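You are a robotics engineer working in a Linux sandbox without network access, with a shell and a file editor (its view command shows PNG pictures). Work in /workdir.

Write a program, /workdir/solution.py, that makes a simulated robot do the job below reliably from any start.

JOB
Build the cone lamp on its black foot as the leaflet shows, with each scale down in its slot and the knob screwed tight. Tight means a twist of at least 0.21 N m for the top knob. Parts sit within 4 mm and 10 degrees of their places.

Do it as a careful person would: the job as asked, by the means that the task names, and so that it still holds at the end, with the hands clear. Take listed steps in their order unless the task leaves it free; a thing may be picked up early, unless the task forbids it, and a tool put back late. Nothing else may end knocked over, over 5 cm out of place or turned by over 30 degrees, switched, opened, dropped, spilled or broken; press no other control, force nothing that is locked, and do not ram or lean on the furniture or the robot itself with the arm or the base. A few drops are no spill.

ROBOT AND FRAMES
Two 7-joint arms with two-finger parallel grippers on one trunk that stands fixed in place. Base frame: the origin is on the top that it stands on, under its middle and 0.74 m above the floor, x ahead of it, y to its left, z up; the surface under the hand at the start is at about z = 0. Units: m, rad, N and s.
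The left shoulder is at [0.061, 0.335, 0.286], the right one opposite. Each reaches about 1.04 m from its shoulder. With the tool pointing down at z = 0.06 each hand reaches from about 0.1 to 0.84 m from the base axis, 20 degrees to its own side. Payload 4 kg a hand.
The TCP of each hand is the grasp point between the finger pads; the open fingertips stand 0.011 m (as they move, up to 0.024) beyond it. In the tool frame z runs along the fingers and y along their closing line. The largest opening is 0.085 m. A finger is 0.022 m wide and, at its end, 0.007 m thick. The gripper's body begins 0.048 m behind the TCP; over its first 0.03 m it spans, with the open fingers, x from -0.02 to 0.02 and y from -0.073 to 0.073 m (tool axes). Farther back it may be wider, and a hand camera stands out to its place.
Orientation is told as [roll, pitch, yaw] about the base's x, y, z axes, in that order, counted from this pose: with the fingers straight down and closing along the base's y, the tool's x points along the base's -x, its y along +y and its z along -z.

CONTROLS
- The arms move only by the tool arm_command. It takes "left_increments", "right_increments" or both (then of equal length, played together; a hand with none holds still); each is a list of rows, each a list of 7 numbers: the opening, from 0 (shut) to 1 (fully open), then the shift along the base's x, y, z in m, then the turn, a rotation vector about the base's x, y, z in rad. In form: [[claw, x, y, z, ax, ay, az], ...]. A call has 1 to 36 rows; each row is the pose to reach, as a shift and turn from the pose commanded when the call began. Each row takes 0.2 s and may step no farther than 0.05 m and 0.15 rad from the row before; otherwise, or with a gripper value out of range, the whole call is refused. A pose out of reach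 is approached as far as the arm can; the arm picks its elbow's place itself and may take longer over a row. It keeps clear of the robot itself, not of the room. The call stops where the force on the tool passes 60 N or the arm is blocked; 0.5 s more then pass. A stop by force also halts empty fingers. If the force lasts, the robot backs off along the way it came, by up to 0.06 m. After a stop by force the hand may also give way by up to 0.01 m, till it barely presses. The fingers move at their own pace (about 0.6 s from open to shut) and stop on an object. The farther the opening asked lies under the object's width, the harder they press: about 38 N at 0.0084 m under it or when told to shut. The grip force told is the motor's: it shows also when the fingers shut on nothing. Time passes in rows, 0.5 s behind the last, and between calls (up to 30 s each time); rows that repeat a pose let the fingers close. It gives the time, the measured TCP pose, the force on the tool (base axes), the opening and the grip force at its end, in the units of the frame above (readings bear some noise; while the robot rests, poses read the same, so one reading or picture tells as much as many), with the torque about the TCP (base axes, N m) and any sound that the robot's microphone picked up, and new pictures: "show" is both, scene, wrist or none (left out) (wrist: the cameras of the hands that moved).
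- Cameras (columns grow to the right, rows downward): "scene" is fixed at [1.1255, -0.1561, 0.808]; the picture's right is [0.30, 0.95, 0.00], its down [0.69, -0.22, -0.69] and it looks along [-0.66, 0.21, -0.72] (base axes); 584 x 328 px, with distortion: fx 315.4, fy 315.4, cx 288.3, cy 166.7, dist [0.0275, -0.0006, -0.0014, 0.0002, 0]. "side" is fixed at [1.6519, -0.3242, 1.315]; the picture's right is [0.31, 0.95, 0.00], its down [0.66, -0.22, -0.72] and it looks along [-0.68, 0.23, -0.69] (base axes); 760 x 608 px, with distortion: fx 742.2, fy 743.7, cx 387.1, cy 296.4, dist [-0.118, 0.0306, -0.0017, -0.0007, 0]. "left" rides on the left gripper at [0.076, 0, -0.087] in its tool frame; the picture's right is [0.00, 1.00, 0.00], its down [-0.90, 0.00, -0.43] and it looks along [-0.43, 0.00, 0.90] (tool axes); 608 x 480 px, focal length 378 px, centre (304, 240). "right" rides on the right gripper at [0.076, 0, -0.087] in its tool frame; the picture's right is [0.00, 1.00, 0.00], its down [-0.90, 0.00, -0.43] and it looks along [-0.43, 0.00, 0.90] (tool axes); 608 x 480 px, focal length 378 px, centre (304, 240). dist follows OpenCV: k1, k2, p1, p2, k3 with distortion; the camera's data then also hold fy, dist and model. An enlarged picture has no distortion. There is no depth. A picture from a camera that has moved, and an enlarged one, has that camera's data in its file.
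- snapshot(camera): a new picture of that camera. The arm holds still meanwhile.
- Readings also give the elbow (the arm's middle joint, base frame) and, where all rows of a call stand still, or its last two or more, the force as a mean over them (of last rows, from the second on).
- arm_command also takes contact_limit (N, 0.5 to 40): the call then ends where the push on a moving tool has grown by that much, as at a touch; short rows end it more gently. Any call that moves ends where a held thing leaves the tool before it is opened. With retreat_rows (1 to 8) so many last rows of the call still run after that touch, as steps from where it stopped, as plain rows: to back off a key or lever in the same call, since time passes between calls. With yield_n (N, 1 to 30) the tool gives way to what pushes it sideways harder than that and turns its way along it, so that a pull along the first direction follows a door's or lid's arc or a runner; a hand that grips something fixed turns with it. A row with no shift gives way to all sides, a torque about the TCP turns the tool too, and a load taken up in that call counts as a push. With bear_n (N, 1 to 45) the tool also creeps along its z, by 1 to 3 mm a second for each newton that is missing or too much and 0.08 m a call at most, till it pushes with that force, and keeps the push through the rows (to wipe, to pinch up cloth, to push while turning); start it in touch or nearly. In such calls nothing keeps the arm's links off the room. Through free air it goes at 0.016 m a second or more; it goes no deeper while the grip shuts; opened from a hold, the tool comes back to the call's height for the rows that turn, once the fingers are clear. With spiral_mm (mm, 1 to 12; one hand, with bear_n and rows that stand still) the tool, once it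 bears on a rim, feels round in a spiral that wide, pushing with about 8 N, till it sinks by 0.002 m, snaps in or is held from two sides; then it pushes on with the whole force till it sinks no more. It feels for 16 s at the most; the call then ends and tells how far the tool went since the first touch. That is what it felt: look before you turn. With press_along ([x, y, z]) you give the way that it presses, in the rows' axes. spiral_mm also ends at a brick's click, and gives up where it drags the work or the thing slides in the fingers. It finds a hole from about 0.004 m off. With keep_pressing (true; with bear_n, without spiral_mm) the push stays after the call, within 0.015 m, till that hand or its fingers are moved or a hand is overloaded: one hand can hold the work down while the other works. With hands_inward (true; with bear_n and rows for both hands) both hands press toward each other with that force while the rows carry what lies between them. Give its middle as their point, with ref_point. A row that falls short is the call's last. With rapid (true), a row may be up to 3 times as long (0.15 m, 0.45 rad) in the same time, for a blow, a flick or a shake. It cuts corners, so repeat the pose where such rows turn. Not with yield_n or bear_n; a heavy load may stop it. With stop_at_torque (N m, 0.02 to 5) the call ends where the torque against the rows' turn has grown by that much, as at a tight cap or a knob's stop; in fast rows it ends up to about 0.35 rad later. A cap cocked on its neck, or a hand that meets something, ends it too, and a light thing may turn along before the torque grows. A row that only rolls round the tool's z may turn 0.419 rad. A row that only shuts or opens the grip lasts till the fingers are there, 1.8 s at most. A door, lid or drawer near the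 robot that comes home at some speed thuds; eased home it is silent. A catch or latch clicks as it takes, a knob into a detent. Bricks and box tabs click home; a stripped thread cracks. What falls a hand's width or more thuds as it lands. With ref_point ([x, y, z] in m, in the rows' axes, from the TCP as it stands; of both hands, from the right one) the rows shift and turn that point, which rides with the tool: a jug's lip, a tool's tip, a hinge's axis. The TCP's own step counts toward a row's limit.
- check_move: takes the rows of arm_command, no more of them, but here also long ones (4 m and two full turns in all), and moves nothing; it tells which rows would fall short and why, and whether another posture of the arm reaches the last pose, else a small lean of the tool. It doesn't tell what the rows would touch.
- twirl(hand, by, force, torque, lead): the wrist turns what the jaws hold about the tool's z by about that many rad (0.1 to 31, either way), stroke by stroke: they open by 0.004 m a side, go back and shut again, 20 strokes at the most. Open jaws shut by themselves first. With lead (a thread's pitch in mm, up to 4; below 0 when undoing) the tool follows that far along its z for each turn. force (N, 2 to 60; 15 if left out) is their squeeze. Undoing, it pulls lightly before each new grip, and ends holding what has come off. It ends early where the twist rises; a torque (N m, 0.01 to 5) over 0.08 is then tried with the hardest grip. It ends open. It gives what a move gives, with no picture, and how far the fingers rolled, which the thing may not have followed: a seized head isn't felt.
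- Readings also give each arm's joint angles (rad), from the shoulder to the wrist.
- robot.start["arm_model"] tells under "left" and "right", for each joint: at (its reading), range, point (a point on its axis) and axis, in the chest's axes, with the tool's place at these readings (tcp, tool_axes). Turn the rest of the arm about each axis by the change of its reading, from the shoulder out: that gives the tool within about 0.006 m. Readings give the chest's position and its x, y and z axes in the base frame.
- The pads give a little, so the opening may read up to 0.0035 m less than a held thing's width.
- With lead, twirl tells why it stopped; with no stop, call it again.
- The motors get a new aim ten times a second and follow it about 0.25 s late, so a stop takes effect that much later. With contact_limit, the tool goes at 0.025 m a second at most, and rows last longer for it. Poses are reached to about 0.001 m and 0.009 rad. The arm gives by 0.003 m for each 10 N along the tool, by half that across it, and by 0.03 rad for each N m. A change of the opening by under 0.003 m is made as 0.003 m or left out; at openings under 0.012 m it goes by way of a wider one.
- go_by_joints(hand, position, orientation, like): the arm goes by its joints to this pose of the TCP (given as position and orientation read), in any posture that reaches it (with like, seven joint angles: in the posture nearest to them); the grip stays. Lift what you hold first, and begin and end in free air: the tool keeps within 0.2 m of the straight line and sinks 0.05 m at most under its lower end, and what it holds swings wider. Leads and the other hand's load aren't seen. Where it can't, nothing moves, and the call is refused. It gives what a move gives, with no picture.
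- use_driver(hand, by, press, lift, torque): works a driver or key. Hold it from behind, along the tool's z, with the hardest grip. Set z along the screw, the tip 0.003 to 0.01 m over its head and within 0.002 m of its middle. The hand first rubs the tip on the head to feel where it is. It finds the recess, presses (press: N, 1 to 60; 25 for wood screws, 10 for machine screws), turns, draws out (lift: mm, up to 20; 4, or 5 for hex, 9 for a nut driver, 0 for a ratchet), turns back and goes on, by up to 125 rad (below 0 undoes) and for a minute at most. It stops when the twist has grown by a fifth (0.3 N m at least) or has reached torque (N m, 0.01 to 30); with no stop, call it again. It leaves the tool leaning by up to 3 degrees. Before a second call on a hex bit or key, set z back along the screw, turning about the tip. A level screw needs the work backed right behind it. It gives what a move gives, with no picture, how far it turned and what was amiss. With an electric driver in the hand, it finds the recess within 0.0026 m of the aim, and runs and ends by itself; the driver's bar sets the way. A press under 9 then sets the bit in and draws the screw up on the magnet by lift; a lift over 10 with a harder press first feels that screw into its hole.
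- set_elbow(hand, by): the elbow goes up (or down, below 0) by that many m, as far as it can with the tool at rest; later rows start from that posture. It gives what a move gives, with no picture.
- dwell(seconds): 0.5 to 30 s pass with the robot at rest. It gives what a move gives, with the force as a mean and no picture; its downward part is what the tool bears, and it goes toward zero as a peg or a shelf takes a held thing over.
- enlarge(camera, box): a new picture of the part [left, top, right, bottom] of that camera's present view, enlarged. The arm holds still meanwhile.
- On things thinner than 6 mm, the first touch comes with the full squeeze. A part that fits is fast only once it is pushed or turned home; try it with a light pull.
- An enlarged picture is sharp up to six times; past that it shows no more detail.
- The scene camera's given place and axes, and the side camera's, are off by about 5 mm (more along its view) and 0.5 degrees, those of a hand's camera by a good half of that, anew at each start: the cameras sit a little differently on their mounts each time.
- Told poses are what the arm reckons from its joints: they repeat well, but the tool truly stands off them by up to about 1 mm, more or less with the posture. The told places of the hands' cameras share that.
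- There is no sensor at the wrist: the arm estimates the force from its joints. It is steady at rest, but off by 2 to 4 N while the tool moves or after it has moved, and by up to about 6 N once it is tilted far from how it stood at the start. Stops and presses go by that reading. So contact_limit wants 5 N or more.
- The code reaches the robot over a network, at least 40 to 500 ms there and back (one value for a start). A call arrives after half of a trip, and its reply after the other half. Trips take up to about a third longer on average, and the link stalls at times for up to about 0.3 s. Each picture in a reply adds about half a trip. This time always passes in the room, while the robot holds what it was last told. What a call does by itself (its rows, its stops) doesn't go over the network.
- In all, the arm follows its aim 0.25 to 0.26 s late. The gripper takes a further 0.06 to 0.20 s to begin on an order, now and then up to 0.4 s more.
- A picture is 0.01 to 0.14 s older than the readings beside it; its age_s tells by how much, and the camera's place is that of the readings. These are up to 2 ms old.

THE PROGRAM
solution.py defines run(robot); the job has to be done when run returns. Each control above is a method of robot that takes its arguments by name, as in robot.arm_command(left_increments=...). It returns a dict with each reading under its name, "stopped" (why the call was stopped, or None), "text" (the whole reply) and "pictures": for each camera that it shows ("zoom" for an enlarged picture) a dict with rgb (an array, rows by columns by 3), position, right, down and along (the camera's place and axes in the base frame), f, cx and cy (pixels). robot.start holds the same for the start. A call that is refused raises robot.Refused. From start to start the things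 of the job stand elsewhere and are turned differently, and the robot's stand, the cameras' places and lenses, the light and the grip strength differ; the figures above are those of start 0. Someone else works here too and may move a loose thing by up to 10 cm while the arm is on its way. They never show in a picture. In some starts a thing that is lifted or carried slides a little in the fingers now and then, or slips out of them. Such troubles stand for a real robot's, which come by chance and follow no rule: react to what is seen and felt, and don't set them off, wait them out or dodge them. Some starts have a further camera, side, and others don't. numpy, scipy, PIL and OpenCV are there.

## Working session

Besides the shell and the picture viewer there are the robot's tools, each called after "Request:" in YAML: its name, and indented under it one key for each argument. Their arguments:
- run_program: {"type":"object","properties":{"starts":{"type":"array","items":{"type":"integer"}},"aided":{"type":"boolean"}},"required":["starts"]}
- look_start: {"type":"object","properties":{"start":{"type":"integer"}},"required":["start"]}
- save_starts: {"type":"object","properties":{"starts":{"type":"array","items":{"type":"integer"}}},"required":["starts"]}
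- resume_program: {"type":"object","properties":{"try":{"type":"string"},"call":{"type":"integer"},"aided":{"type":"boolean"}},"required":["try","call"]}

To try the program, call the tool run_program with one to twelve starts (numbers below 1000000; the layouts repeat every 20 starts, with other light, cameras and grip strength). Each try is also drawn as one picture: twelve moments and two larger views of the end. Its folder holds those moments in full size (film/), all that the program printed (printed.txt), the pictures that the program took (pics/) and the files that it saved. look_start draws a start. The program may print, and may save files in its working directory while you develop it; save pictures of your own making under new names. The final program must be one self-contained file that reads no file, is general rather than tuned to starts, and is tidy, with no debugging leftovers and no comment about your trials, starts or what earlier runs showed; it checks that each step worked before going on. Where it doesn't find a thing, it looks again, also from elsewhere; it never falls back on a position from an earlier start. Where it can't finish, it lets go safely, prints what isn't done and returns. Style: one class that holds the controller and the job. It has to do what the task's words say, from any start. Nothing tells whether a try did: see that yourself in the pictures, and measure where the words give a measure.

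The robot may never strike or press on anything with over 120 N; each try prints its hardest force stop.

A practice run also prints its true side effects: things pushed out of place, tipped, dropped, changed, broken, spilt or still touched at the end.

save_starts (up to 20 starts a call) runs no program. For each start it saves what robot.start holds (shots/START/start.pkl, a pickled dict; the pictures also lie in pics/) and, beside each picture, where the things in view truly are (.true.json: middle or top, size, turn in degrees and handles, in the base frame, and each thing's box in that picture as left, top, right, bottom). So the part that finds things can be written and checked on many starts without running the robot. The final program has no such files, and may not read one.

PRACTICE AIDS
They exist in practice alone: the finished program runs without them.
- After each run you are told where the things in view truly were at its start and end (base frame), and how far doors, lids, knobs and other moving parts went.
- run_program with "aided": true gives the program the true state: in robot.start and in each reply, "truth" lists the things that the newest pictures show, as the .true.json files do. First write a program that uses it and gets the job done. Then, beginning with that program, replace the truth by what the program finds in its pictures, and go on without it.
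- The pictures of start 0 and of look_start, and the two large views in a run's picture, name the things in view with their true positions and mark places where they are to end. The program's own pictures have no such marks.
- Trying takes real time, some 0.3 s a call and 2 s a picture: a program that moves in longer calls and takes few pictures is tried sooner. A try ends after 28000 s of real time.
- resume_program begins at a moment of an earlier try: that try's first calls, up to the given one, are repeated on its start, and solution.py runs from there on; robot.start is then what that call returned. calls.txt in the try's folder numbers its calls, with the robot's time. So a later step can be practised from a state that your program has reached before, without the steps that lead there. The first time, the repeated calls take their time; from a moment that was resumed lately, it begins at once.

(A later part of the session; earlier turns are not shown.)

```bash
cd /workdir && cat src/b_models.py src/d_arm.py src/z_run.py
```

```text
# ---------------------------------------------------------------- the hand

CAMERA = pose(0.076, 0, -0.087) @ pose(ry=-25.46 * DEG) @ pose(rz=90 * DEG)


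def fingertip(opening):
    """How far the fingertips stand beyond the TCP at an opening."""
    return np.interp(opening, [0, 0.03, 0.056, 0.07, 0.085], [0.0245, 0.0238, 0.0205, 0.017, 0.011])


def finger_faces(opening):
    half, tip = opening / MM / 2, fingertip(opening) / MM
    boxes = [((-11, 11), (half, half + 7), (tip - 38, tip)), ((-13, 13), (half + 2, half + 14), (tip - 45, tip - 12)),
             ((-19, 19), (half + 4, half + 28), (-60, tip - 38))]
    return np.concatenate([block(x, side * np.array(y), z).faces for x, y, z in boxes for side in (1, -1)])


def hand_balls(opening):
    """The hand as balls in the tool frame: centre, radius and the room that each should keep."""
    half, tip = opening / MM / 2, fingertip(opening) / MM
    body, swing = 28 + 0.8 * half, 0.58 - np.arcsin((half - 5.7) / 57.5)
    outer_link = np.linspace((30.6 + 31.7 * np.cos(swing), 31.7 * np.sin(swing) - 83.5), (half + 25, tip - 51), 5)
    groups = [*(((-7, 7), [y], [z], 7, 5) for y, z in outer_link),
              ((-7.4, 0, 7.4), [half + 3.5], [tip - 3.6], 3.6, 1.5),
              ((-7.4, 0, 7.4), [half + 3.5], tip - np.array([10, 17, 25, 33]), 3.7, 3),
              ((-6, 6), [half + 8], tip - np.array([19, 30, 40]), 7, 4),
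              ((-7, 7), [half + 16], (-29, -44), 13, 6),
              ((-10, 10), (body / 5, body * 3 / 5, body), (-58, -72), 11, 7),
              ((75, 95), [12], (-90, -108), 15, 10),
              ((-42,), [14], (-95, -118), 17, 10),
              ((-18, 18), [18], [-98], 21, 10),
              ((0,), [0], (-130, -170, -210, -250), 46, 15),
              ((0,), [0], [-310], 62, 20)]
    return MM * np.unique([(x, side * y, z, radius, room) for xs, ys, zs, radius, room in groups
                           for x, y, z, side in itertools.product(xs, ys, zs, (1, -1))], axis=0)


def crowding(gaps, room):
    """A cost for the worst of some gaps that should each keep some room."""
    worst = np.maximum(1 - gaps / room, 0).max(-1, initial=0)
    return 5 * worst ** 2 + 50 * (worst > 1)


def clash(tools, opening, other_tool, other_opening):
    """For poses of one hand, a cost for coming close to the other hand."""
    ours, theirs = hand_balls(opening), hand_balls(other_opening)
    gaps = length(carry(inv(other_tool) @ tools, ours[:, :3])[:, :, None] - theirs[:, :3]) - theirs[:, 3]
    return crowding(gaps.min(-1) - ours[:, 3], 2 * ours[:, 4])


# ---------------------------------------------------------------- the kit, in mm
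# A rest is a way in which a part lies on a level surface: its pose there, and the point, the
# width and the hue of a spot on it that stands out from above. Redness is log(red / green).
# A makeshift is a kind of grip that only serves to pass a part to the other hand.

DARK, WHITE, BROWN = (-0.33, -0.33, -0.33), (0, 0, 1), (1.5, -1.7, -0.3)


def round_grips(width, floor, tilts, sides=24, ends=(pose(),), flat=None):
    """Ways to hold a round part by a wall whose free height begins at floor.

    A twelve-sided wall is best held by its flats, one of which faces the yaw given as flat.
    """
    tools, costs = [], []
    for (tilt, cost), yaw, end in itertools.product(tilts.items(), np.arange(sides) * 2 * np.pi / sides, ends):
        corner = np.clip(tilt / 45, -1, 1) * 7 * MM
        low = 4 * MM + (7 * MM - abs(corner)) * abs(np.sin(tilt * DEG))
        tools.append(end @ pose(z=floor * MM + low) @ tool(yaw, tilt * DEG)
                     @ pose(-corner, 0, 4 * MM - fingertip(width * MM)))
        costs.append(cost + (flat is not None and 1.5 * abs(np.sin(6 * (yaw - flat * DEG)))))
    return Record(tools=np.array(tools), costs=np.array(costs), width=width * MM)


def hooks(holes, yaw):
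    """Ways to set a corner of the shut fingertips over one of some holes, with the hand leaning roughly along yaw."""
    corners = [pose(x * 11 * MM, y * 7 * MM, fingertip(0), rz=np.arctan2(-y, -x)) for x in (1, -1) for y in (1, -1)]
    leans = tool(yaw + np.arange(-90, 91, 30)[:, None] * DEG, np.array([-35, -45]) * DEG).reshape(-1, 1, 4, 4)
    return (pose(*holes.T)[:, None, None] @ leans @ inv(corners)).reshape(-1, 4, 4)


def pushers(points, yaw):
    """Ways to set the shut fingertips just over the mat, behind a thing that is to be pushed along yaw."""
    middle, tilts = pose(*points.mean(0)[:2], MAT_TOP, rz=yaw), np.array([0, -25, 25, -45, 45, -62]) * DEG
    x, y, _ = carry(inv(middle), points).T
    tips = pose(x[np.abs(y) < 0.012].min() - np.array([[0.018], [0.03]]), 0, (3 + 11 * np.abs(np.sin(tilts))) * MM)
    leans = tool(np.arange(12)[:, None, None] * 30 * DEG, tilts)
    return (middle @ tips @ leans @ pose(z=-fingertip(0))).reshape(-1, 4, 4)


def head_grips(slants):
    """Ways to hold a scale by its head, clear of the leaf's neck and with the leaf in view."""
    back = 7.2 + slants / 8 + np.minimum(slants + 20, 0) / 10
    tips = pose(-back * MM, 0, (1.8 + np.abs(slants) / 8) * MM, ry=slants * DEG)
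    return Record(tools=tips @ tool(np.pi) @ pose(z=-fingertip(12 * MM)), costs=np.abs(slants) / 8, width=12 * MM)


def leaf_grips(grid):
    """Ways to hold a scale across its leaf, and ways to pinch the leaf's rim."""
    def ways(frames, slants, width, depth):
        tips = np.array(frames)[:, None, None] @ pose(ry=slants * DEG)[:, None] @ pose(rz=np.array([0, np.pi]))
        return Record(tools=tips.reshape(-1, 4, 4) @ pose(z=depth - fingertip(width)), width=width,
                      costs=np.tile(np.repeat(np.abs(np.sin(slants * DEG)), 2), len(frames)))

    grid = grid * MM
    along = unit(np.gradient(grid, axis=0))
    width, rims = 2 * grid[:, -1, 1].max(), []
    widest = grid[:, -1, 1] > width / 2 - 0.3 * MM
    x, _, z = along[widest, -1].mean(0)
    middle = pose(*(grid[widest, -1].mean(0) * (1, 0, 1)), ry=np.arctan2(-z, x))
    for row, (edge, inner) in itertools.product(range(5, 10), ((0, 1), (-1, -2))):
        inward = unit(grid[row, inner] - grid[row, edge])
        normal = unit(np.cross(inward, along[row, inner]))
        rims.append(pose(*grid[row, edge]))
        rims[-1][:3, :3] = np.c_[np.cross(normal, inward), normal, inward]
    slants = np.arange(-45, 46, 15)
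    return [ways([middle], np.r_[slants, slants + 180], width, 6 * MM), ways(rims, slants[1:-1], 3 * MM, 13 * MM)]


def ring(name, radius, slot_radius, slot_angles, hub, grips):
    slots = pose(rz=np.array(slot_angles) * DEG) @ pose(x=slot_radius * MM, z=10 * MM)
    mouths = [outline(carry(slot, oblong((-3.2, 3.2), (-5.2, 5.2), 0) * MM) / MM, 1) for slot in slots]
    body = [plain(lathe([(0, 0), (radius, 0), (radius, 10), (0, 10)])), outline(polygon(6.2, hub, 6), 1),
            outline(polygon(radius, 10, 120), 0)]
    if hub > 10:
        body += [plain(lathe([(15, 10), (15, hub), (0, hub)])), outline(polygon(15, hub, 48), -1)]
    return join(*body, *mouths, name=name, slots=slots, height=hub * MM, fold=len(slots), grips=grips,
                redness=(0.0, 0.55), rests=[(pose(), (0, 0, hub), 12, DARK)])


def scale(name, camber, stations):
    tab = skin([oblong((0, 0), (0, 0), -9.5), oblong((-1.8, 1.8), (-3.8, 3.8), -9.5),
                oblong((-3, 3), (-5, 5), -8.3), oblong((-3, 3), (-5, 5), 0)])
    grid, grips = leaf(stations, camber), head_grips(np.arange(-20, 21, 5))
    return join(HEAD, plain(tab), skin(grid), name=name, rests=[], grips=grips, passing_grips=grips,
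                steep_grips=head_grips(np.arange(-45, 21, 5)), makeshifts=leaf_grips(grid))


def rack(kind, rows):
    slots = np.array([pose(rz=row * np.pi) @ pose(0.016, y) for row in range(rows) for y in (-0.1, 0, 0.1)])
    board = join(plain(block((-25, 25), (-135, 135), (-10, 0))), plain(block((-6, 6), (-125, 125), (-92, -10))),
                 outline(oblong((-25, 25), (-135, 135), 0), 0), name="rack", slots=slots, kind=kind)
    return join(board, *(moved(slot, kind) for slot in slots), board=board, slots=slots, fold=rows,
                name=f"rack of {kind.name}s", rests=[(pose(), (17.5, 0, 14), 13, DARK)])


HEAD = skin([oblong((1, 1), (0, 0), 0), oblong((-6, 9), (-6, 6), 0), oblong((-6, 9), (-6, 6), 13.3),
             oblong((-5.3, 8.3), (-5.3, 5.3), 14), oblong((1, 1), (0, 0), 14)])
FOOT = join(lathe([(55.9, 10), (55.9, 24.5), (53, 28), (45, 30), (0, 30)]),
            lathe([(6, 30), (6, 197), (4.55, 200), (0, 200)], 6),
            lathe([(2.85, 200), (2.85, 217), (2.05, 218), (0, 218)], 12), name="foot")
FOOT_RIM = join(outline(polygon(55.9, 24.5, 64), 1), name="foot", fold=0,
                rests=[(pose(z=-10 * MM), (0, 0, 24.5), 112, DARK)])
POST_TIP = join(*(outline(polygon(*size), -1) for size in ((6, 197, 6), (4.55, 200, 6), (2.05, 218, 16))))
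SLEEVE = join(lathe([(0, 0), (17, 0), (17, 85), (0, 85)], 48), outline(polygon(7.5, 85), 1),
              outline(polygon(7.5, 0)[::-1], 1), name="sleeve", height=85 * MM, fold=0, redness=(-0.2, 0.35),
              grips=round_grips(34, 60, {-60: 0, -52: 0.3, -70: 0.3, 50: 1, 60: 1, -25: 1, 0: 1}, 24,
                                (pose(), pose(z=85 * MM, rx=np.pi))),
              rests=[(pose(), (0, 0, 85), 15, DARK), (pose(z=17 * MM, ry=90 * DEG), (0, 0, 42), 40, WHITE)])
KNOB = join(lathe([(0, 0), (9, 0), (9, 21)]), lathe([(0, 21), (15.8, 21), (15.8, 30), (8, 34), (0, 34)], 16),
            outline(polygon(15.8, 30, 16), 0), outline(polygon(3, 0, 16)[::-1], 1),
            name="knob", height=34 * MM, fold=16, redness=(0.3, 1.2),
            grips=round_grips(31.5, 18, {0: 0, -20: 1, 20: 1, -40: 1.5, 40: 1.5, -55: 2, -70: 2.5}, 48),
            turning_grips=round_grips(31.5, 19, {0: 0}, 16), passing_grips=round_grips(31.5, 19, {0: 0}, 16),
            makeshifts=[round_grips(18, -14, {0: 0, -20: 0.5, 20: 0.5}, 16, [pose(rx=np.pi)])],
            rests=[(pose(), (0, 0, 28), 31, BROWN), (pose(z=34 * MM, rx=np.pi), (0, 0, 24), 31, BROWN),
                   (pose(z=8.5 * MM, ry=71 * DEG), (0, 0, 25), 26, BROWN)])
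RINGS = [
    ring("large ring", 56, 46, range(0, 360, 60), 40,
         round_grips(30, 15, {-35: 0, -45: 0.5, 35: 1, 0: 0.5}, flat=15)),
    ring("medium ring", 46, 36, range(30, 360, 60), 35,
         round_grips(30, 14, {0: 0.2, -25: 0, -40: 0.5, 25: 1}, flat=15)),
    ring("small ring", 29, 20, range(0, 360, 120), 10,
         round_grips(58, 1.8, {0: 0, -20: 0.7, 20: 1, -35: 1, -48: 1.5, -55: 1.7, -62: 2, 40: 2}, 36, flat=0))]
SCALES = [
    scale("large scale", 0.0071, [
        (5.5, 10.4, 5.8), (11.1, 10.2, 9.1), (16.0, 7.8, 16.2), (20.0, 3.1, 23.0), (24.4, -3.7, 28.9),
        (28.2, -11.5, 31.6), (31.2, -20.1, 33.6), (33.4, -29.0, 33.6), (35.4, -38.5, 33.1),
        (37.2, -48.0, 29.3), (38.8, -57.5, 24.4), (40.3, -67.6, 13.4), (41.5, -77.7, 1.4)]),
    scale("medium scale", 0.0084, [
        (5.5, 10.4, 5.7), (10.5, 10.2, 8.3), (15.1, 8.1, 11.7), (19.6, 4.9, 17.2), (25.1, 0.1, 24.6),
        (30.3, -5.8, 28.4), (34.9, -12.6, 31.1), (38.6, -20.0, 32.1), (42.1, -28.0, 32.1),
        (45.1, -36.3, 29.0), (47.5, -44.6, 24.1), (49.5, -53.6, 14.2), (51.0, -62.7, 1.1)]),
    scale("small scale", 0.0081, [
        (5.5, 10.4, 5.6), (9.6, 10.5, 7.8), (13.6, 9.4, 10.2), (17.6, 7.5, 15.1), (22.8, 4.4, 23.8),
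        (27.9, 0.6, 28.4), (32.8, -4.0, 31.7), (37.3, -9.0, 32.7), (41.6, -14.7, 32.8),
        (45.5, -20.6, 30.1), (49.1, -26.8, 26.2), (52.3, -33.6, 17.2), (55.0, -40.6, 2.4)])]
RACKS = [rack(kind, rows) for kind, rows in zip(SCALES, (2, 2, 1))]
LEAFLET = join(plain(skin([[(x, y, z) for x in (-240, 340)] for y, z in ((-185, 0), (-262, 295), (-335, 295))])),
               name="leaflet")
PEG = join(plain(block((-79, -74), (113, 118), (10, 24))), name="peg on the mat")
SHADE = join(plain(lathe([(56, 47), (88, 47), (88, 120), (75, 160), (29, 213)])), name="finished shade")
MAT_TOP, RACK_TOP, FOOT_TOP, HEX_TOP, POST_TOP = 10 * MM, 101.7 * MM, 30.3 * MM, 200 * MM, 218 * MM
THREAD_TOP, TAB = 205.5 * MM, 9.5 * MM


# ---------------------------------------------------------------- the arm, with its elbow up

UPPER_ARM, FOREARM, WRIST = 0.421, 0.3143, 0.3095
ARM_BALLS = np.tile([0, 0, 0, 0.05, 0.04], (5, 1))
ELBOW_UP = [0, 0.2, 0, 1.4, 0, 1.6, 0.4]


def forearm_axes(wrist):
    """The forearm's frame for a wrist given from the shoulder as (azimuth, distance, height)."""
    azimuth, out, up = np.moveaxis(wrist, -1, 0)
    span = np.hypot(out, up)
    bend = np.arccos(np.clip((span ** 2 + FOREARM ** 2 - UPPER_ARM ** 2) / (2 * span * FOREARM), -1, 1))
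    return pose(rz=azimuth) @ pose(ry=np.pi / 2 - np.arctan2(up, out) + bend) @ pose(rz=np.pi)


def posture(shoulder, T):
    """For tool poses: the wrist's azimuth, distance and height, and its three joints' angles."""
    x, y, z = np.moveaxis(T[..., :3, 3] - WRIST * T[..., :3, 2] - shoulder, -1, 0)
    wrist = np.stack([np.arctan2(y, x), np.hypot(x, y), z], -1)
    R = np.swapaxes(forearm_axes(wrist), -1, -2)[..., :3, :3] @ T[..., :3, :3]
    joints = [np.arctan2(-R[..., 1, 2], -R[..., 0, 2]), lean(R), np.arctan2(-R[..., 2, 1], R[..., 2, 0])]
    return np.concatenate([wrist, np.stack(joints, -1)], -1)


def tool_pose(shoulder, six):
    azimuth, out, up, swing, bend, roll = np.moveaxis(six, -1, 0)
    return (pose(*shoulder) @ pose(out * np.cos(azimuth), out * np.sin(azimuth), up) @ forearm_axes(six[..., :3])
            @ pose(rz=swing) @ pose(ry=-bend) @ pose(rz=roll) @ pose(z=WRIST))


def arm_points(shoulder, T):
    """For tool poses: five points along the upper arm and the forearm."""
    wrist = T[..., :3, 3] - WRIST * T[..., :3, 2]
    elbow = wrist - FOREARM * forearm_axes(posture(shoulder, T)[..., :3])[..., :3, 2]
    stops = (shoulder, 0.6), (shoulder, 0.4), (shoulder, 0.2), (wrist, 0), (wrist, 0.4)
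    return np.stack([elbow + part * (end - elbow) for end, part in stops], -2)


def strain(shoulder, T):
    """A cost that grows as poses near the arm's limits, and is infinite beyond them."""
    azimuth, out, up, swing, bend, roll = np.moveaxis(posture(shoulder, T), -1, 0)
    span, across = np.hypot(out, up), -np.sign(shoulder[1]) * azimuth
    spare = np.array([(0.722 - span) / 0.03, (span - 0.255) / 0.03, (out - 0.13) / 0.05, (1.97 - bend) / 0.3,
                      (bend - 0.2) / 0.3, (2.0 - np.abs(swing)) / 1.0, (3.13 - np.abs(roll)) / 0.7,
                      (1.25 - across) / 0.4, (across + 0.8) / 0.3])
    return np.where((spare < 0).any(0), np.inf, (np.maximum(1 - spare, 0) ** 2).sum(0))


def between(A, B, part):
    """The pose, or the poses, that part of the straight way from A to B."""
    shift, spin = (np.multiply.outer(v, part) for v in (B[:3, 3] - A[:3, 3], twist(inv(A) @ B)[3:]))
    return pose(*shift) @ A @ pose(0, 0, 0, *spin)


def line(A, B, step=0.04, turn=0.12):
    """Poses along the straight way from A to B, without A."""
    change = twist(inv(A) @ B)
    count = int(max(norm(change[:3]) / step, norm(change[3:]) / turn)) + 1
    return between(A, B, np.arange(1, count + 1) / count)


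def sweep(shoulder, A, B):
    """Poses from A to B along which the wrist's joints turn evenly and the TCP doesn't sag."""
    parts = np.linspace(0, 1, 200)[:, None]
    six = (1 - parts) * posture(shoulder, A) + parts * posture(shoulder, B)
    for _ in range(3):
        six[:, 2] += np.maximum(np.linspace(A[2, 3], B[2, 3], len(six)) - tool_pose(shoulder, six)[:, 2, 3], 0)
    poses = tool_pose(shoulder, six)
    steps = twist(inv(poses[:-1]) @ poses[1:])
    rows = np.cumsum(np.maximum(length(steps[:, :3]) / 0.04, length(steps[:, 3:]) / 0.12))
    return poses[np.searchsorted(rows, np.linspace(0, rows[-1], int(rows[-1]) + 2)[1:] - 1e-9) + 1]


def run(robot):
    cv2.setNumThreads(1)
    Lamp(robot).build()
```

```bash
cd /workdir && cat src/c_vision.py; cat dev.py; cat x12.py; cat sm.sh; cat vo.py
```

```text
# ---------------------------------------------------------------- pictures

NO_FIT = Record(T=pose(), share=0.0, count=0)


def faces_of(things):
    return [carry(thing.T, thing.shape.faces) for thing in things]


def project(view, points):
    seen = (points - view.T[:3, 3]) @ view.T[:3, :3]
    return seen[..., :2] / np.maximum(seen[..., 2:], 1e-3) * view.f + view.centre


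def onto(view, pixels, height):
    """Where the rays of pixels meet a level plane."""
    rays = np.c_[(pixels - view.centre) / view.f, np.ones(len(pixels))] @ view.T[:3, :3].T
    return view.T[:3, 3] + rays * (height - view.T[2, 3]) / rays[:, 2:]


def inside(view, pixels):
    return ((pixels > 3) & (pixels < np.array(view.rgb.shape[1::-1]) - 4)).all(-1)


def covered(view, points, faces):
    """Which points lie behind one of the triangles."""
    eye = view.T[:3, 3]
    if not len(points):
        return np.zeros(0, bool)
    pixels, corners = project(view, points), project(view, faces)
    corners = faces[((corners.max(1) > pixels.min(0)) & (corners.min(1) < pixels.max(0))).all(1)] - eye
    planes = np.cross(corners[:, [1, 2, 0]], corners[:, [2, 0, 1]])
    volume = (planes[:, 0] * corners[:, 0]).sum(1)
    planes = (planes / np.where(np.abs(volume) < 1e-14, np.inf, volume)[:, None, None]).astype(np.float32)
    rays = (points - eye - 1.5 * MM * unit(points - eye)).astype(np.float32)
    a, b, c = (rays @ planes[:, k].T for k in range(3))
    return ((a > 0) & (b > 0) & (c > 0) & (a + b + c > 1)).any(1)


def visible(view, shape, T, others=()):
    """The edge samples of a shape that show in a view."""
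    edges = shape.edges
    sight = carry(inv(T), view.T[None, :3, 3]) - edges[:, :3]
    edges = edges[(edges[:, 6:9] * sight).sum(1) * (edges[:, 9:12] * sight).sum(1) <= 0]
    edges = evenly(edges[inside(view, project(view, carry(T, edges[:, :3])))], 400)
    faces = np.concatenate([carry(T, shape.faces), view.fingers, *others])
    return edges[~covered(view, carry(T, edges[:, :3]), faces)]


def traced(view, edges, T):
    """The pixels of edge samples and their normals in the picture."""
    local = (inv(view.T) @ T).astype(np.float32)
    seen = carry(local, edges[:, :3].astype(np.float32))
    tangent = edges[:, 3:6].astype(np.float32) @ np.swapaxes(local[..., :3, :3], -1, -2)
    flat = seen[..., :2] / np.maximum(seen[..., 2:], 1e-3)
    along = unit(tangent[..., :2] - flat * tangent[..., 2:])
    return flat * np.float32(view.f) + view.centre.astype(np.float32), along[..., ::-1] * np.float32([-1, 1])


def contrast(change, tone):
    return length(change) * (tone * (change[..., 0] + change[..., 1]) >= 0)


def resolution(view, T):
    """Pixels to the metre at a pose."""
    return view.f / max((T[:3, 3] - view.T[:3, 3]) @ view.T[:3, 2], 0.02)


def support(view, edges, poses, slack):
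    """For many poses, how well the picture has edges within some pixels of the samples."""
    shrink = 2 ** max(0, round(np.log2(max(slack, 1e-3)) * 2) / 2)
    if shrink not in view.slopes:
        small = cv2.resize(view.root, None, fx=1 / shrink, fy=1 / shrink, interpolation=cv2.INTER_AREA)
        small = cv2.GaussianBlur(small, (0, 0), 0.6)
        view.slopes[shrink] = [cv2.Sobel(small, cv2.CV_32F, k, 1 - k) / 4 for k in (1, 0)]
    scores = []
    for chunk in np.array_split(poses, len(poses) // 2000 + 1):
        pixels, normal = traced(view, edges, chunk)
        spots = ((pixels + 0.5) / shrink - 0.5).astype(np.float32)
        gx, gy = (cv2.remap(slope, spots, None, cv2.INTER_LINEAR) for slope in view.slopes[shrink])
        nx, ny = normal[..., :1].astype(np.float32), normal[..., 1:].astype(np.float32)
        gain = contrast(gx * nx + gy * ny, edges[:, 12]) - length(gx * ny - gy * nx)
        scores.append((gain / (np.abs(gain) + 1.0)).mean(1))
    return np.concatenate(scores)


def probe(view, edges, T, reach):
    """Looks across each edge sample for the picture's edge: its pixel, normal and strength."""
    pixels, normal = traced(view, edges, T)
    steps = np.arange(-int(reach) - 4, int(reach) + 5)
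    lines = pixels[:, None] + steps[:, None] * normal[:, None]
    aside = normal[:, None, ::-1] * [1, -1]
    before, at, after = (cv2.remap(view.root, (lines + k * aside).astype(np.float32), None, cv2.INTER_LINEAR,
                                   borderMode=cv2.BORDER_REPLICATE) for k in (-1.5, 0, 1.5))
    profile = (before + at + after) / 3
    strength = contrast(profile[:, 2:] - profile[:, :-2], edges[:, 12:])
    askew = length(after - before)[:, 2:-2]
    peaks = (strength[:, 1:-1] >= strength[:, 2:]) & (strength[:, 1:-1] >= strength[:, :-2])
    clean = np.maximum(strength[:, 1:-1] - 0.8 * askew, 0) * peaks
    likely = np.sqrt(clean) * np.exp(-0.5 * (steps[2:-2] / (0.6 * reach + 0.5)) ** 2)
    best, rows = likely.argmax(1), np.arange(len(edges))
    a, b, c = (strength[rows, best + k] for k in range(3))
    offset = steps[best + 2] + np.clip(0.5 * (a - c) / np.minimum(a - 2 * b + c, -1e-6), -0.5, 0.5)
    return pixels + offset[:, None] * normal, normal, clean[rows, best]


def misfit(view, edges, T, found):
    return ((project(view, carry(T, edges[:, :3])) - found[0]) * found[1]).sum(-1)


def plausible(shape, T, views, others):
    """Whether a loose shape is above the table, and a view shows a fair part of it about as red as it should be."""
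    if not hasattr(shape, "redness"):
        return True
    samples, faces, redness = carry(T, evenly(shape.cloud, 150)), [carry(T, shape.faces), *others], []
    for view in views:
        points = samples[inside(view, project(view, samples))]
        points = points[~covered(view, points, np.concatenate([view.fingers, *faces]))]
        columns, rows = np.round(project(view, points)).astype(int).T
        redness.append(2 * np.log(view.root[rows, columns, 0] / view.root[rows, columns, 1]))
    low, high = shape.redness
    return (samples[:, 2].min() > -6 * MM and max(map(len, redness)) > 18
            and low < np.percentile(np.concatenate(redness), 65) < high)


def refine(shape, T, views, give, slack, others=()):
    """Fits a pose to the edges in the views.

    give tells how far each of the pose's own six coordinates may plausibly change. The result
    holds the pose, the number of edge samples that should show and the share of them that do.
    """
    steps = pose(*(1e-5 * np.vstack([np.zeros(6), np.eye(6)])).T)
    prior, change, start = np.diag(np.asarray(give, float) ** -2), np.zeros(6), T
    for k, part in enumerate((1, 0.7, 0.45, 0.25, 0, 0)):
        if k % 2 == 0:
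            shown = [(view, edges) for view in views for edges in [visible(view, shape, T, others)] if len(edges) > 7]
        if not shown:
            return Record(T=start, share=0.0, count=0)
        reaches = [max(2, part * slack * resolution(view, T)) for view, _ in shown]
        found = [probe(view, edges, T, reach) for (view, edges), reach in zip(shown, reaches)]
        width = np.concatenate([np.full(len(f[2]), reach / 4) for f, reach in zip(found, reaches)])
        strength = np.concatenate([f[2] for f in found])
        for _ in range(4):
            trial = start @ pose(*change) @ steps
            errors = np.hstack([misfit(view, edges, trial, f) for (view, edges), f in zip(shown, found)])
            slope = (errors[1:] - errors[0]) / 1e-5
            weight = strength ** 2 / (strength ** 2 + 0.5) / (width ** 2 + errors[0] ** 2) / 4
            change -= np.linalg.solve((slope * weight) @ slope.T + prior, (slope * weight) @ errors[0] + prior @ change)
        T = start @ pose(*change)
    hits = np.exp(-0.5 * errors[0] ** 2) * np.clip(strength / 0.5 - 0.4, 0, 1)
    return Record(T=T, share=hits.mean(), count=len(hits))


def spots(view, width, height, hue, count, others):
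    """The places, at a height, of the most marked spots of a hue and about that width."""
    sigma = width * view.f / max(view.T[2, 3] - height, 0.05) / 2.8
    shrink = max(1.0, sigma / 4)
    shade = np.log(view.root) @ np.float32(hue)
    shade = cv2.resize(shade, None, fx=1 / shrink, fy=1 / shrink, interpolation=cv2.INTER_AREA)
    inner, outer = (cv2.GaussianBlur(shade, (0, 0), k * sigma / shrink) for k in (0.8, 1.3))
    mark = inner - outer
    rows, columns = np.nonzero((mark == cv2.dilate(mark, np.ones((7, 7)))) & (mark > 0.005))
    pixels = (np.c_[columns, rows][np.argsort(-mark[rows, columns])] + 0.5) * shrink - 0.5
    places = onto(view, pixels[:5 * count], height)
    return places[~covered(view, places, np.concatenate([view.fingers, *others]))][:count]


def best_poses(shape, T, guesses, view, slack, count, others=(), edges=None):
    """The few guesses, unlike each other, that the picture supports best."""
    edges = visible(view, shape, T, others) if edges is None else edges
    if len(edges) < 8 or not len(guesses):
        return [T]
    for samples, keep in ((31, 1500), (150, 100)):
        if len(guesses) > keep or keep == 100:
            scores = support(view, evenly(edges, samples), guesses, slack * resolution(view, T))
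            guesses = guesses[np.argsort(-scores)[:keep]]
    chosen = []
    while len(guesses) and len(chosen) < count:
        chosen.append(guesses[0])
        gaps = cKDTree(carry(guesses[0], edges[:, :3])).query(carry(guesses, evenly(edges, 20)[:, :3]))[0]
        guesses = guesses[gaps.mean(1) > slack + MM]
    return chosen


def merit(fit):
    return fit.share * fit.count / (fit.count + 25)


def weight(fit):
    """The merit of a fit to several views, in which much of the shape should show."""
    return fit.share * fit.count / (fit.count + 150)


def locate(shape, T, views, guesses, give, slack, others=()):
    """The best fit among guesses round a pose."""
    starts = best_poses(shape, T, guesses, views[-1], slack, 3, others)
    return max((refine(shape, start, views, give, 2 * slack, others) for start in starts), key=merit)


def detect(shape, views, level, give, others=()):
    """Searches whole pictures for a shape that rests at a level, and gives the best fit."""
    fits = []
    for rest, mark, width, hue in shape.rests:
        mark = carry(rest, np.array([mark]) * MM)[0]
        lying, upright = pose(*-mark) @ rest, abs(rest[2, 2]) > 0.99
        step = min(7.5 * DEG, 3.5 * MM / norm(carry(lying, shape.edges[:, :3])[:, :2], axis=1).mean())
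        fold, stray = shape.fold if upright else 1, (1.5 + width / 7) * MM
        turns = np.arange(0, 2 * np.pi / fold, step) if fold else np.zeros(1)
        shifts = spread(x=(stray, 2.5 * MM) if upright else (shape.height / 3, shape.height / 17), y=(stray, 2.5 * MM))
        above = Record(T=pose(z=0.45, rx=np.pi), f=300, centre=300, rgb=np.zeros((600, 600)), fingers=NO_FACES)
        edges = visible(above, shape, lying)
        for view in views:
            places = spots(view, width * MM, level + mark[2], hue, 40 if upright else 12, others)
            guesses = pose(*places.T)[:, None, None] @ pose(rz=turns)[:, None] @ shifts @ lying
            middle = pose(*onto(view, view.centre[None], level + mark[2])[0])
            for T in best_poses(shape, middle, guesses.reshape(-1, 4, 4), view, 2.5 * MM, 3, edges=edges):
                fits.append(refine(shape, T, [view], give, 5 * MM, others))
    likely = (fit for fit in sorted(fits, key=merit, reverse=True) if plausible(shape, fit.T, views, others))
    fits = [refine(shape, fit.T, views, give, 4 * MM, others) for fit in itertools.islice(likely, 5)]
    fits = [fit for fit in fits if plausible(shape, fit.T, views, others)]
    return max(fits, key=merit, default=NO_FIT)


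def unexplained(view, known):
    """The depth of the known things in a view, and for eight directions the way to an edge that is not theirs."""
    slopes = np.array([cv2.Sobel(view.root, cv2.CV_32F, k, 1 - k) for k in (1, 0)])
    gx, gy = np.take_along_axis(slopes, (slopes ** 2).sum(0).argmax(-1)[None, ..., None], -1)[..., 0]
    faint = 70 + 150 * np.median(np.hypot(gx, gy))
    edges = cv2.Canny(np.int16(gx * 100), np.int16(gy * 100), faint, 2 * faint, L2gradient=True)
    depth, screens = np.full(edges.shape, 9, np.float32), faces_of(known)
    for thing in known:
        for pixel in project(view, carry(thing.T, visible(view, thing.shape, thing.T, screens)[:, :3])):
            cv2.circle(edges, np.int32(pixel + 0.5), 3, 0, -1)
        points = carry(thing.T, thing.shape.cloud)
        np.minimum.at(depth, cells_of(view, project(view, points)), (points - view.T[:3, 3]) @ view.T[:3, 2])
    depth = np.pad(cv2.erode(depth, np.ones((5, 5)))[1:-1, 1:-1], 1)
    for corners in project(view, view.fingers):
        cv2.fillConvexPoly(depth, np.int32(corners), 0)
    askew = np.cos(2 * np.arctan2(gy, gx) - np.arange(8)[:, None, None] * np.pi / 4) < 0.8
    return depth, np.array([cv2.distanceTransform(np.uint8(blank), cv2.DIST_L2, 3) for blank in askew | (edges == 0)])


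def cells_of(view, pixels):
    return tuple(np.int32(np.clip(pixels[..., 1 - k] + 0.5, 0, view.rgb.shape[k] - 1)) for k in (0, 1))


def nearness(view, depth, distances, edges, poses, slack):
    """For many poses, how much nearer than by chance the samples in sight lie to such edges."""
    near, scores = np.exp(-0.5 * (distances / slack) ** 2), []
    near -= cv2.GaussianBlur(near.mean(0), (0, 0), 3 * slack + 6)
    for chunk in np.array_split(poses, len(poses) // 2000 + 1):
        pixels, normal = traced(view, edges, chunk)
        direction = np.int32(np.arctan2(normal[..., 1], normal[..., 0]) * (8 / np.pi) + 8.5) % 8
        axis, cells = (inv(view.T) @ chunk)[:, 2], cells_of(view, pixels)
        in_sight = axis[:, :3] @ edges[:, :3].T + axis[:, 3:] < depth[cells] + (5 + slack) * MM
        scores.append((near[(direction, *cells)] * in_sight).mean(1))
    return np.concatenate(scores)


def tumbled(shape, views, perches, reach, known, chance):
    """Fits of a shape that may lie any way: on the mat within reach of the first perch, or caught on one."""
    middle, flips = pose(*shape.cloud.mean(0)), pose(0, 0, 0, *np.pi * np.linalg.eigh(np.cov(shape.cloud.T))[1])
    centred, maps = moved(inv(middle), shape), [(view, *unexplained(view, known)) for view in views]
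    edges = evenly(thinned(centred.edges[~centred.edges[:, 6:12].any(1)], 10 * MM), 36)
    lying = any_way(chance, 250000)
    lying[:, :2, 3] = chance.normal(perches[0][:2, 3], reach, (len(lying), 2))
    lying[:, 2, 3] = MAT_TOP - (lying[:, 2, :3] @ thinned(centred.cloud, 15 * MM).T).min(1)
    caught = [T @ pose(*chance.normal(0, (0.008, 0.008, 0.004, 0.2, 0.5, 0.3), (30000, 6)).T) @ middle for T in perches]
    fits, screens = [], faces_of(known)
    for poses in (lying, np.concatenate(caught)):
        for slack, keep in ((8, 1500), (6, 1200), (5, 800), (4, 600), (3, 400), (2, 300), (1.5, 12)):
            poses = poses[np.argsort(-sum(nearness(*seen, edges, poses, slack) for seen in maps))]
            kinds = np.round(np.c_[poses[:, :3, 3] / 0.015, 1.5 * poses[:, :3, 0], 1.5 * poses[:, :3, 2]])
            best = poses[np.sort(np.unique(kinds, axis=0, return_index=True)[1])[:keep]]
            jolts = chance.normal(0, np.repeat([0.5 * MM, 0.016], 3) * slack, (30, len(best), 6))
            poses = np.concatenate([best, *(best @ flips[:, None]), *(best @ pose(*np.moveaxis(jolts, -1, 0)))])
        fits += [refine(shape, T @ inv(middle), views, np.repeat([5 * MM, 0.1], 3), 3 * MM, screens) for T in best]
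    taken = cKDTree(np.concatenate([carry(thing.T, thing.shape.cloud) for thing in known]))
    return [fit for fit in fits if np.median(taken.query(carry(fit.T, shape.cloud))[0]) > 4 * MM
            and plausible(shape, fit.T, views, screens)]


# ======== DEV
import sys, time, traceback, pickle, os
from PIL import Image
np.set_printoptions(precision=1, suppress=True, linewidth=200)
LOG = None
def log(*a):
    print(*a, file=LOG, flush=True)
def six(T): return np.r_[twist(T)[:3] * 1000, twist(T)[3:] / DEG]
def where(T): return f"{(T[:3,3]*1000).round(1)} yaw {heading(T)/DEG:.1f} lean {lean(T)/DEG:.1f}"
def draw(v, shape, T, im, others=()):
    E = visible(v, shape, T, others)
    if len(E) < 1: return
    f = probe(v, E, T, 2); e = misfit(v, E, T, f); ok = (np.abs(e) < 1.2) & (f[2] > .3)
    for u, o in zip(project(v, carry(T, E[:, :3])), ok): cv2.circle(im, (int(u[0]*16), int(u[1]*16)), 14, (0,255,0) if o else (255,0,255), -1, cv2.LINE_AA, 4)
import builtins
def print(*a, **k):
    builtins.print(*a, **k)
    if 'file' not in k and LOG: log('  SAY', *a)
_refine, _locate, _detect = refine, locate, detect
DEPTH = [0]
def _wrap(f, tag):
    def g(shape, *a, **k):
        DEPTH[0] += 1
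        try: r = f(shape, *a, **k)
        finally: DEPTH[0] -= 1
        out = r
        if tag == 'tumbled': r = max(r, key=weight, default=NO_FIT)
        if DEPTH[0] == 0 and LOG and shape is not POST_TIP and not (shape is FOOT_RIM and tag != 'detect'):
            views = a[0] if tag in ('detect', 'tumbled') else a[1]
            d = where(r.T) if tag in ('detect', 'tumbled') else six(inv(a[0]) @ r.T)
            if tag == 'tumbled': d = f"{(r.T[:3,3]*1000).round()} {Rotation.from_matrix(r.T[:3,:3]).as_euler('ZYX',degrees=True).round()} weight {weight(r):.2f}"
            log(f"    {tag} {getattr(shape,'name','held')} v{views[-1].n} {d} share {r.share:.2f} n {r.count}")
            others = a[-1] if isinstance(a[-1], list) else ()
            for v in views:
                if not hasattr(v, 'im'): v.im = (255*(v.rgb/255.)**(1/1.4)).astype(np.uint8)
                if tag != 'locate' or hasattr(shape, 'name'):
                    draw(v, shape, r.T, v.im, others)
                Image.fromarray(v.im).save(f'v{v.n}.jpg', quality=88)
        return out
    return g
refine, locate, detect = _wrap(_refine, 'refine'), _wrap(_locate, 'locate'), _wrap(_detect, 'detect')
tumbled = _wrap(tumbled, 'tumbled')
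ALL = [FOOT, SLEEVE, KNOB, LEAFLET, *RINGS, *SCALES, *(r.board for r in RACKS), PEG]
class Dev(Lamp):
    calls = 0; nv = 0
    def call(self, control, **k):
        r = Lamp.call(self, control, **k); self.calls += 1
        if control == 'arm_command':
            h = self.hands['right_increments' in k]
            print(self.calls, h.name, *r[h.name + '_joint angles'], '|', *r[h.name + '_position'], '|', *posture(h.shoulder, self.tcp(h)).round(2), '|', *r[h.name + '_elbow'], file=JOINTS, flush=True)
        extra = [l for l in r['text'].split('\n') if l.strip() and not l.startswith(('left_', 'right_', 'chest', 't:', 'left joints', 'right joints', 'stopped in row', 'hardest press', 'stops so far'))]
        if control not in ('snapshot', 'enlarge') and (r.get('stopped') or extra): log(f"      #{self.calls} {control} {(r.get('stopped') or '').replace('the force on the tool changed by as much as was asked; the commanded pose now lies on the row'+chr(39)+'s line, as far along as the tool got','touch')} {extra}")
        return r
    def save(self):
        class P(pickle.Pickler):
            def persistent_id(s, o): return next((i for i, x in enumerate(ALL) if o is x), None)
        with open(f'state{self.calls}.pkl', 'wb') as f: P(f).dump({k: v for k, v in self.__dict__.items() if k not in ('robot', 'readings', 'cpu', 'troubles')})
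    def restore(self, path):
        class U(pickle.Unpickler):
            def persistent_load(s, i): return ALL[i]
        self.__dict__.update(U(open(path, 'rb')).load())
        for t in self.things: t.__dict__.setdefault('seen', True)
    def look(self, hand, *things, **k):
        v = Lamp.look(self, hand, *things, **k); self.nv += 1; v.n = self.nv
        pickle.dump(dict(rgb=v.rgb, T=v.T, told=v.told, f=v.f, centre=v.centre, fingers=v.fingers, tcp=self.tcp(hand), hand=hand.name, hold=hand.hold if hand.load else None,
                         things=[(t.shape.name, t.T) for t in self.things]), open(f'v{v.n}.pkl', 'wb'))
        return v
    def feel(self, hand, goal, *a, **k):
        r = Lamp.feel(self, hand, goal, *a, **k); T = self.tcp(hand)
        log(f"    feel #{self.calls} {r} off {(T[:3,3]-goal[:3,3])*1000} F {np.array(self.readings[hand.name+'_force'])} M {np.array(self.readings[hand.name+'_wrist_torque'])*10}")
        return r
    def grasp(self, hand, *a):
        r = Lamp.grasp(self, hand, *a)
        log(f"    grip {r} w {self.width(hand)*1000:.1f} f {self.readings[hand.name+'_finger_force']} F {np.array(self.readings[hand.name+'_force'])}")
        return r
    def plan(self, part, *a, **k):
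        p = Lamp.plan(self, part, *a, **k)
        if sys._getframe(1).f_code.co_name not in ('take', 'make_reachable', 'set_aside', 'retrieve'): pass
        elif p.cost < np.inf: log(f"   plan {part.shape.name} at {where(part.T)}: {p.hand.name} cost {p.cost:.1f} tool lean {180-lean(part.T@p.grip)/DEG:.0f} lift {p.lift*1000} posture {posture(p.hand.shoulder, part.T@p.grip)[3:]}")
        else: log(f"   plan {part.shape.name} at {where(part.T)}: none")
        return p
    def proof(self, part, T):
        r = Lamp.proof(self, part, T); log(f'   proof {part.shape.name} {where(r[1])} kit {carry(inv(self.kit),r[1][None,:3,3])*1000} moved {norm((r[1]-T)[:3,3])*1000:.1f} {r[0]:.2f}'); return r
    def calibrate(self, hand):
        Lamp.calibrate(self, hand); log(f"  cal {hand.name} mount {twist(hand.mount)*1000} post {where(self.foot.T)}")
def _step(name):
    def g(self, *a, **k):
        log(f"{name} {a[0].shape.name if a and hasattr(a[0],'shape') and hasattr(a[0].shape,'name') else ''} #{self.calls} t={self.readings['t']:.0f} cpu={time.process_time()-self.cpu:.0f}")
        if name in ('thread', 'insert_scale', 'set_knob', 'tighten_knob', 'review', 'clear_round_foot', 'retrieve'): self.save()
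        return getattr(Lamp, name)(self, *a, **k)
    setattr(Dev, name, g)
for _n in STEPS: _step(_n)
def run(robot):
    global LOG, JOINTS
    JOINTS = open('joints.txt', 'w')
    cv2.setNumThreads(1); LOG = open('log.txt', 'w')
    d = Dev(robot); d.cpu = time.process_time()
    try: MAIN(d)
    except Exception: log(traceback.format_exc()); print('EXC', traceback.format_exc().strip().split('\n')[-1])
    log(f"end #{d.calls} t={d.readings['t']:.0f} cpu={time.process_time()-d.cpu:.0f}")
def inject(d, rng):
    """d.doom=part: it is let fall after a random number of rows of its next carry"""
    plain_move=d.move; d.doom=None; d.rows=0
    def move(hand,poses,**k):
        if hand.load is not None and hand.load is d.doom and not k and hand.aim[2,3]>.05:
            if len(poses)>=d.rows:
                d.doom=None; plain_move(hand,poses[:max(d.rows,1)])
                part=hand.load; log('DROP',part.shape.name,where(part.T),'kit',carry(inv(d.kit),part.T[None,:3,3])*1000); hand.load=None
                hand.opening=hand.grips.width+0.012; plain_move(hand,np.array([hand.aim]*4)); hand.load=part; d.lose(hand)
            d.rows-=len(poses)
        return plain_move(hand,poses,**k)
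    d.__dict__['move']=move
def _save(self):
    class P(pickle.Pickler):
        def persistent_id(s, o): return next((i for i, x in enumerate(ALL) if o is x), None)
    with open(f'state{self.calls}.pkl', 'wb') as f: P(f).dump({k: v for k, v in self.__dict__.items() if k not in ('robot', 'readings', 'cpu', 'troubles', 'move', 'grasp')})
Dev.save=_save
def _drags(self,part):
    r=list(Lamp.drags(self,part)); b=min(r,key=lambda c:c.cost); self.save()
    log(f'   drags {part.shape.name} kit {carry(inv(self.kit),part.T[None,:3,3])*1000} cost {b.cost:.1f} {b.hand.name} hooked {b.hooked} way {b.way@self.kit[:3,:3]*1000} lean {180-lean(b.ends[0])/DEG:.0f}'); return r
Dev.drags=_drags
def quiet():
    global print
    print=lambda *a,**k: builtins.print(*a,**k) if 'file' in k else log('  SAY',*a)
def rounds(d,rng,part,height,count):
    def again():
        places=pose(z=height, rz=np.arange(30,390,60) * DEG); rise=POST_TOP+.014-height
        d.make_reachable(part, d.foot.T@places, rise)
        plan=d.take(part, d.foot.T@places, rise)
        if d.armed: d.armed=False; d.doom=part; d.rows=int(rng.integers(3,30)); d.hover(plan.hand,d.foot,places[plan.index],rise); d.rows=0; d.glide(plan.hand,plan.hand.aim)
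        home=pose(*d.kit[:2,3])@pose(rz=heading(d.kit))@pose(rng.uniform(-.08,.14),.13,MAT_TOP)@pose(rz=np.arange(12)*30*DEG)
        d.set_down(plan.hand,home if d.ease(plan.hand,home).min()<3 and d.crowd(part).query(home[0,:2,3])[0]>.036 else d.free_places(part))
    for k in range(count):
        log('ROUND',part.shape.name,k); d.armed=True; d.attempt(again); log('RECOVERED')
def MAIN(d):
    quiet(); d.restore('/workdir/runs/047_start132/state550.pkl')
    rng=np.random.default_rng(1); inject(d,rng)
    try:
        rounds(d,rng,d.rings[2],.19,4); d.attempt(d.thread,d.rings[2])
    except RuntimeError as e: log('GIVEUP',e); builtins.print('giveup',e)
    d.withdraw()
#!/bin/bash
# sm.sh RUN [lines]: short story of each try of a run
for f in /workdir/runs/$1*/log.txt; do echo "== $(basename $(dirname $f))"; grep -E '^(DROP|GIVE|   drags|   proof|  SAY|hand_over|lay_down|end|Trace)|passed its limit' $f | grep -v slipped | sed -E 's/\[[-0-9. ]+\] yaw [-0-9.]+ //; s/ +/ /g; s/SAY Trying again/AGAIN/' | uniq | cut -c1-120 | head -${2:-16}; done
"""offline access to the views that dev.py saved"""
import os
os.environ["OPENBLAS_NUM_THREADS"]="1"
import pickle,glob,sys
from PIL import Image
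exec(compile(''.join(open(f).read() for f in sorted(glob.glob('/workdir/src/[a-e]_*.py'))),'src','exec'))
np.set_printoptions(precision=2,suppress=True,linewidth=200);cv2.setNumThreads(1)
SHAPES={s.name:s for s in(FOOT,SLEEVE,KNOB,*RINGS,*SCALES,LEAFLET,PEG,RACKS[0].board)}
def V(run,n):
    d=pickle.load(open(glob.glob(f'/workdir/runs/{run}*')[0]+f'/v{n}.pkl','rb'));v=Record(**d);v.slopes={}
    v.root=cv2.GaussianBlur(np.sqrt(v.rgb.astype(np.float32)+8),(0,0),0.8);return v
def six(T): return np.r_[twist(T)[:3]*1000,twist(T)[3:]/DEG]
def where(T): return f"{(T[:3,3]*1000).round(1)} yaw {heading(T)/DEG:.1f} lean {lean(T)/DEG:.1f}"
def draw(v,shape,T,im=None,gain=1.4,others=(),r=14):
    if im is None: im=(255*(v.rgb/255.)**(1/gain)).astype(np.uint8)
    E=visible(v,shape,T,others)
    if len(E)<1: return im
    f=probe(v,E,T,2);e=misfit(v,E,T,f);ok=(np.abs(e)<1.2)&(f[2]>.3)
    for u,o in zip(project(v,carry(T,E[:,:3])),ok): cv2.circle(im,(int(u[0]*16),int(u[1]*16)),r,(0,255,0) if o else (255,0,255),-1,cv2.LINE_AA,4)
    return im
def sheet(ims,cols=3,w=608,h=480,names=None):
    out=np.zeros((h*((len(ims)+cols-1)//cols),w*cols,3),np.uint8)
    for i,im in enumerate(ims):
        k=min(w/im.shape[1],h/im.shape[0]);im=cv2.resize(im,None,fx=k,fy=k,interpolation=cv2.INTER_AREA)[:h,:w].copy()
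        if names: cv2.putText(im,str(names[i]),(3,14),0,.45,(0,255,255),1,cv2.LINE_AA)
        out[h*(i//cols):h*(i//cols)+im.shape[0],w*(i%cols):w*(i%cols)+im.shape[1]]=im
    Image.fromarray(out).save('/workdir/v/a.png')
def fitparams(make,p0,views,Ts,free,reach=(2,1,.6,.4),others=()):
    """make(p)->shape with the same number of edges; Ts one per view or a single one; free: indices of pose coords"""
    p=np.array(p0,float);n=len(p);one=not isinstance(Ts,list);Ts=[Ts] if one else Ts
    for r in reach:
        S=make(p);dE=[]
        for i in range(n):
            q=p.copy();q[i]+=1e-4;dE.append((make(q).edges-S.edges)/1e-4)
        dE=np.array(dE);obs=[]
        S.edges=np.c_[S.edges,np.arange(len(S.edges))]
        for k,v in enumerate(views):
            T=Ts[0 if one else k];E=visible(v,S,T,others)
            if len(E)<8: continue
            idx=E[:,13].astype(int);E=E[:,:13];f=probe(v,E,T,max(2,r*MM*resolution(v,T)));obs.append((v,0 if one else k,idx,f))
        def P(x,k):
            s=np.zeros(6);s[free]=x[n+k*len(free):n+(k+1)*len(free)]*1e-3;return Ts[k]@pose(*s)
        def res(x):
            E=S.edges[:,:13]+np.tensordot(x[:n],dE,1)
            return np.concatenate([misfit(v,E[idx],P(x,k),f)*f[2]/np.sqrt(f[2]**2+.5) for v,k,idx,f in obs]+[x[:n]*.05])
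        x=least_squares(res,np.zeros(n+len(free)*len(Ts)),loss='cauchy',f_scale=.7).x;p+=x[:n];Ts=[P(x,k) for k in range(len(Ts))]
    return p,(Ts[0] if one else Ts)
ALL = [FOOT, SLEEVE, KNOB, LEAFLET, *RINGS, *SCALES, *(r.board for r in RACKS), PEG]
def state(run,n):
    class U(pickle.Unpickler):
        def persistent_load(s,i): return ALL[i]
    d=Lamp.__new__(Lamp); d.misgrips=[]; d.__dict__.update(U(open(glob.glob(f'/workdir/runs/{run}*')[0]+f'/state{n}.pkl','rb')).load()); return d
```

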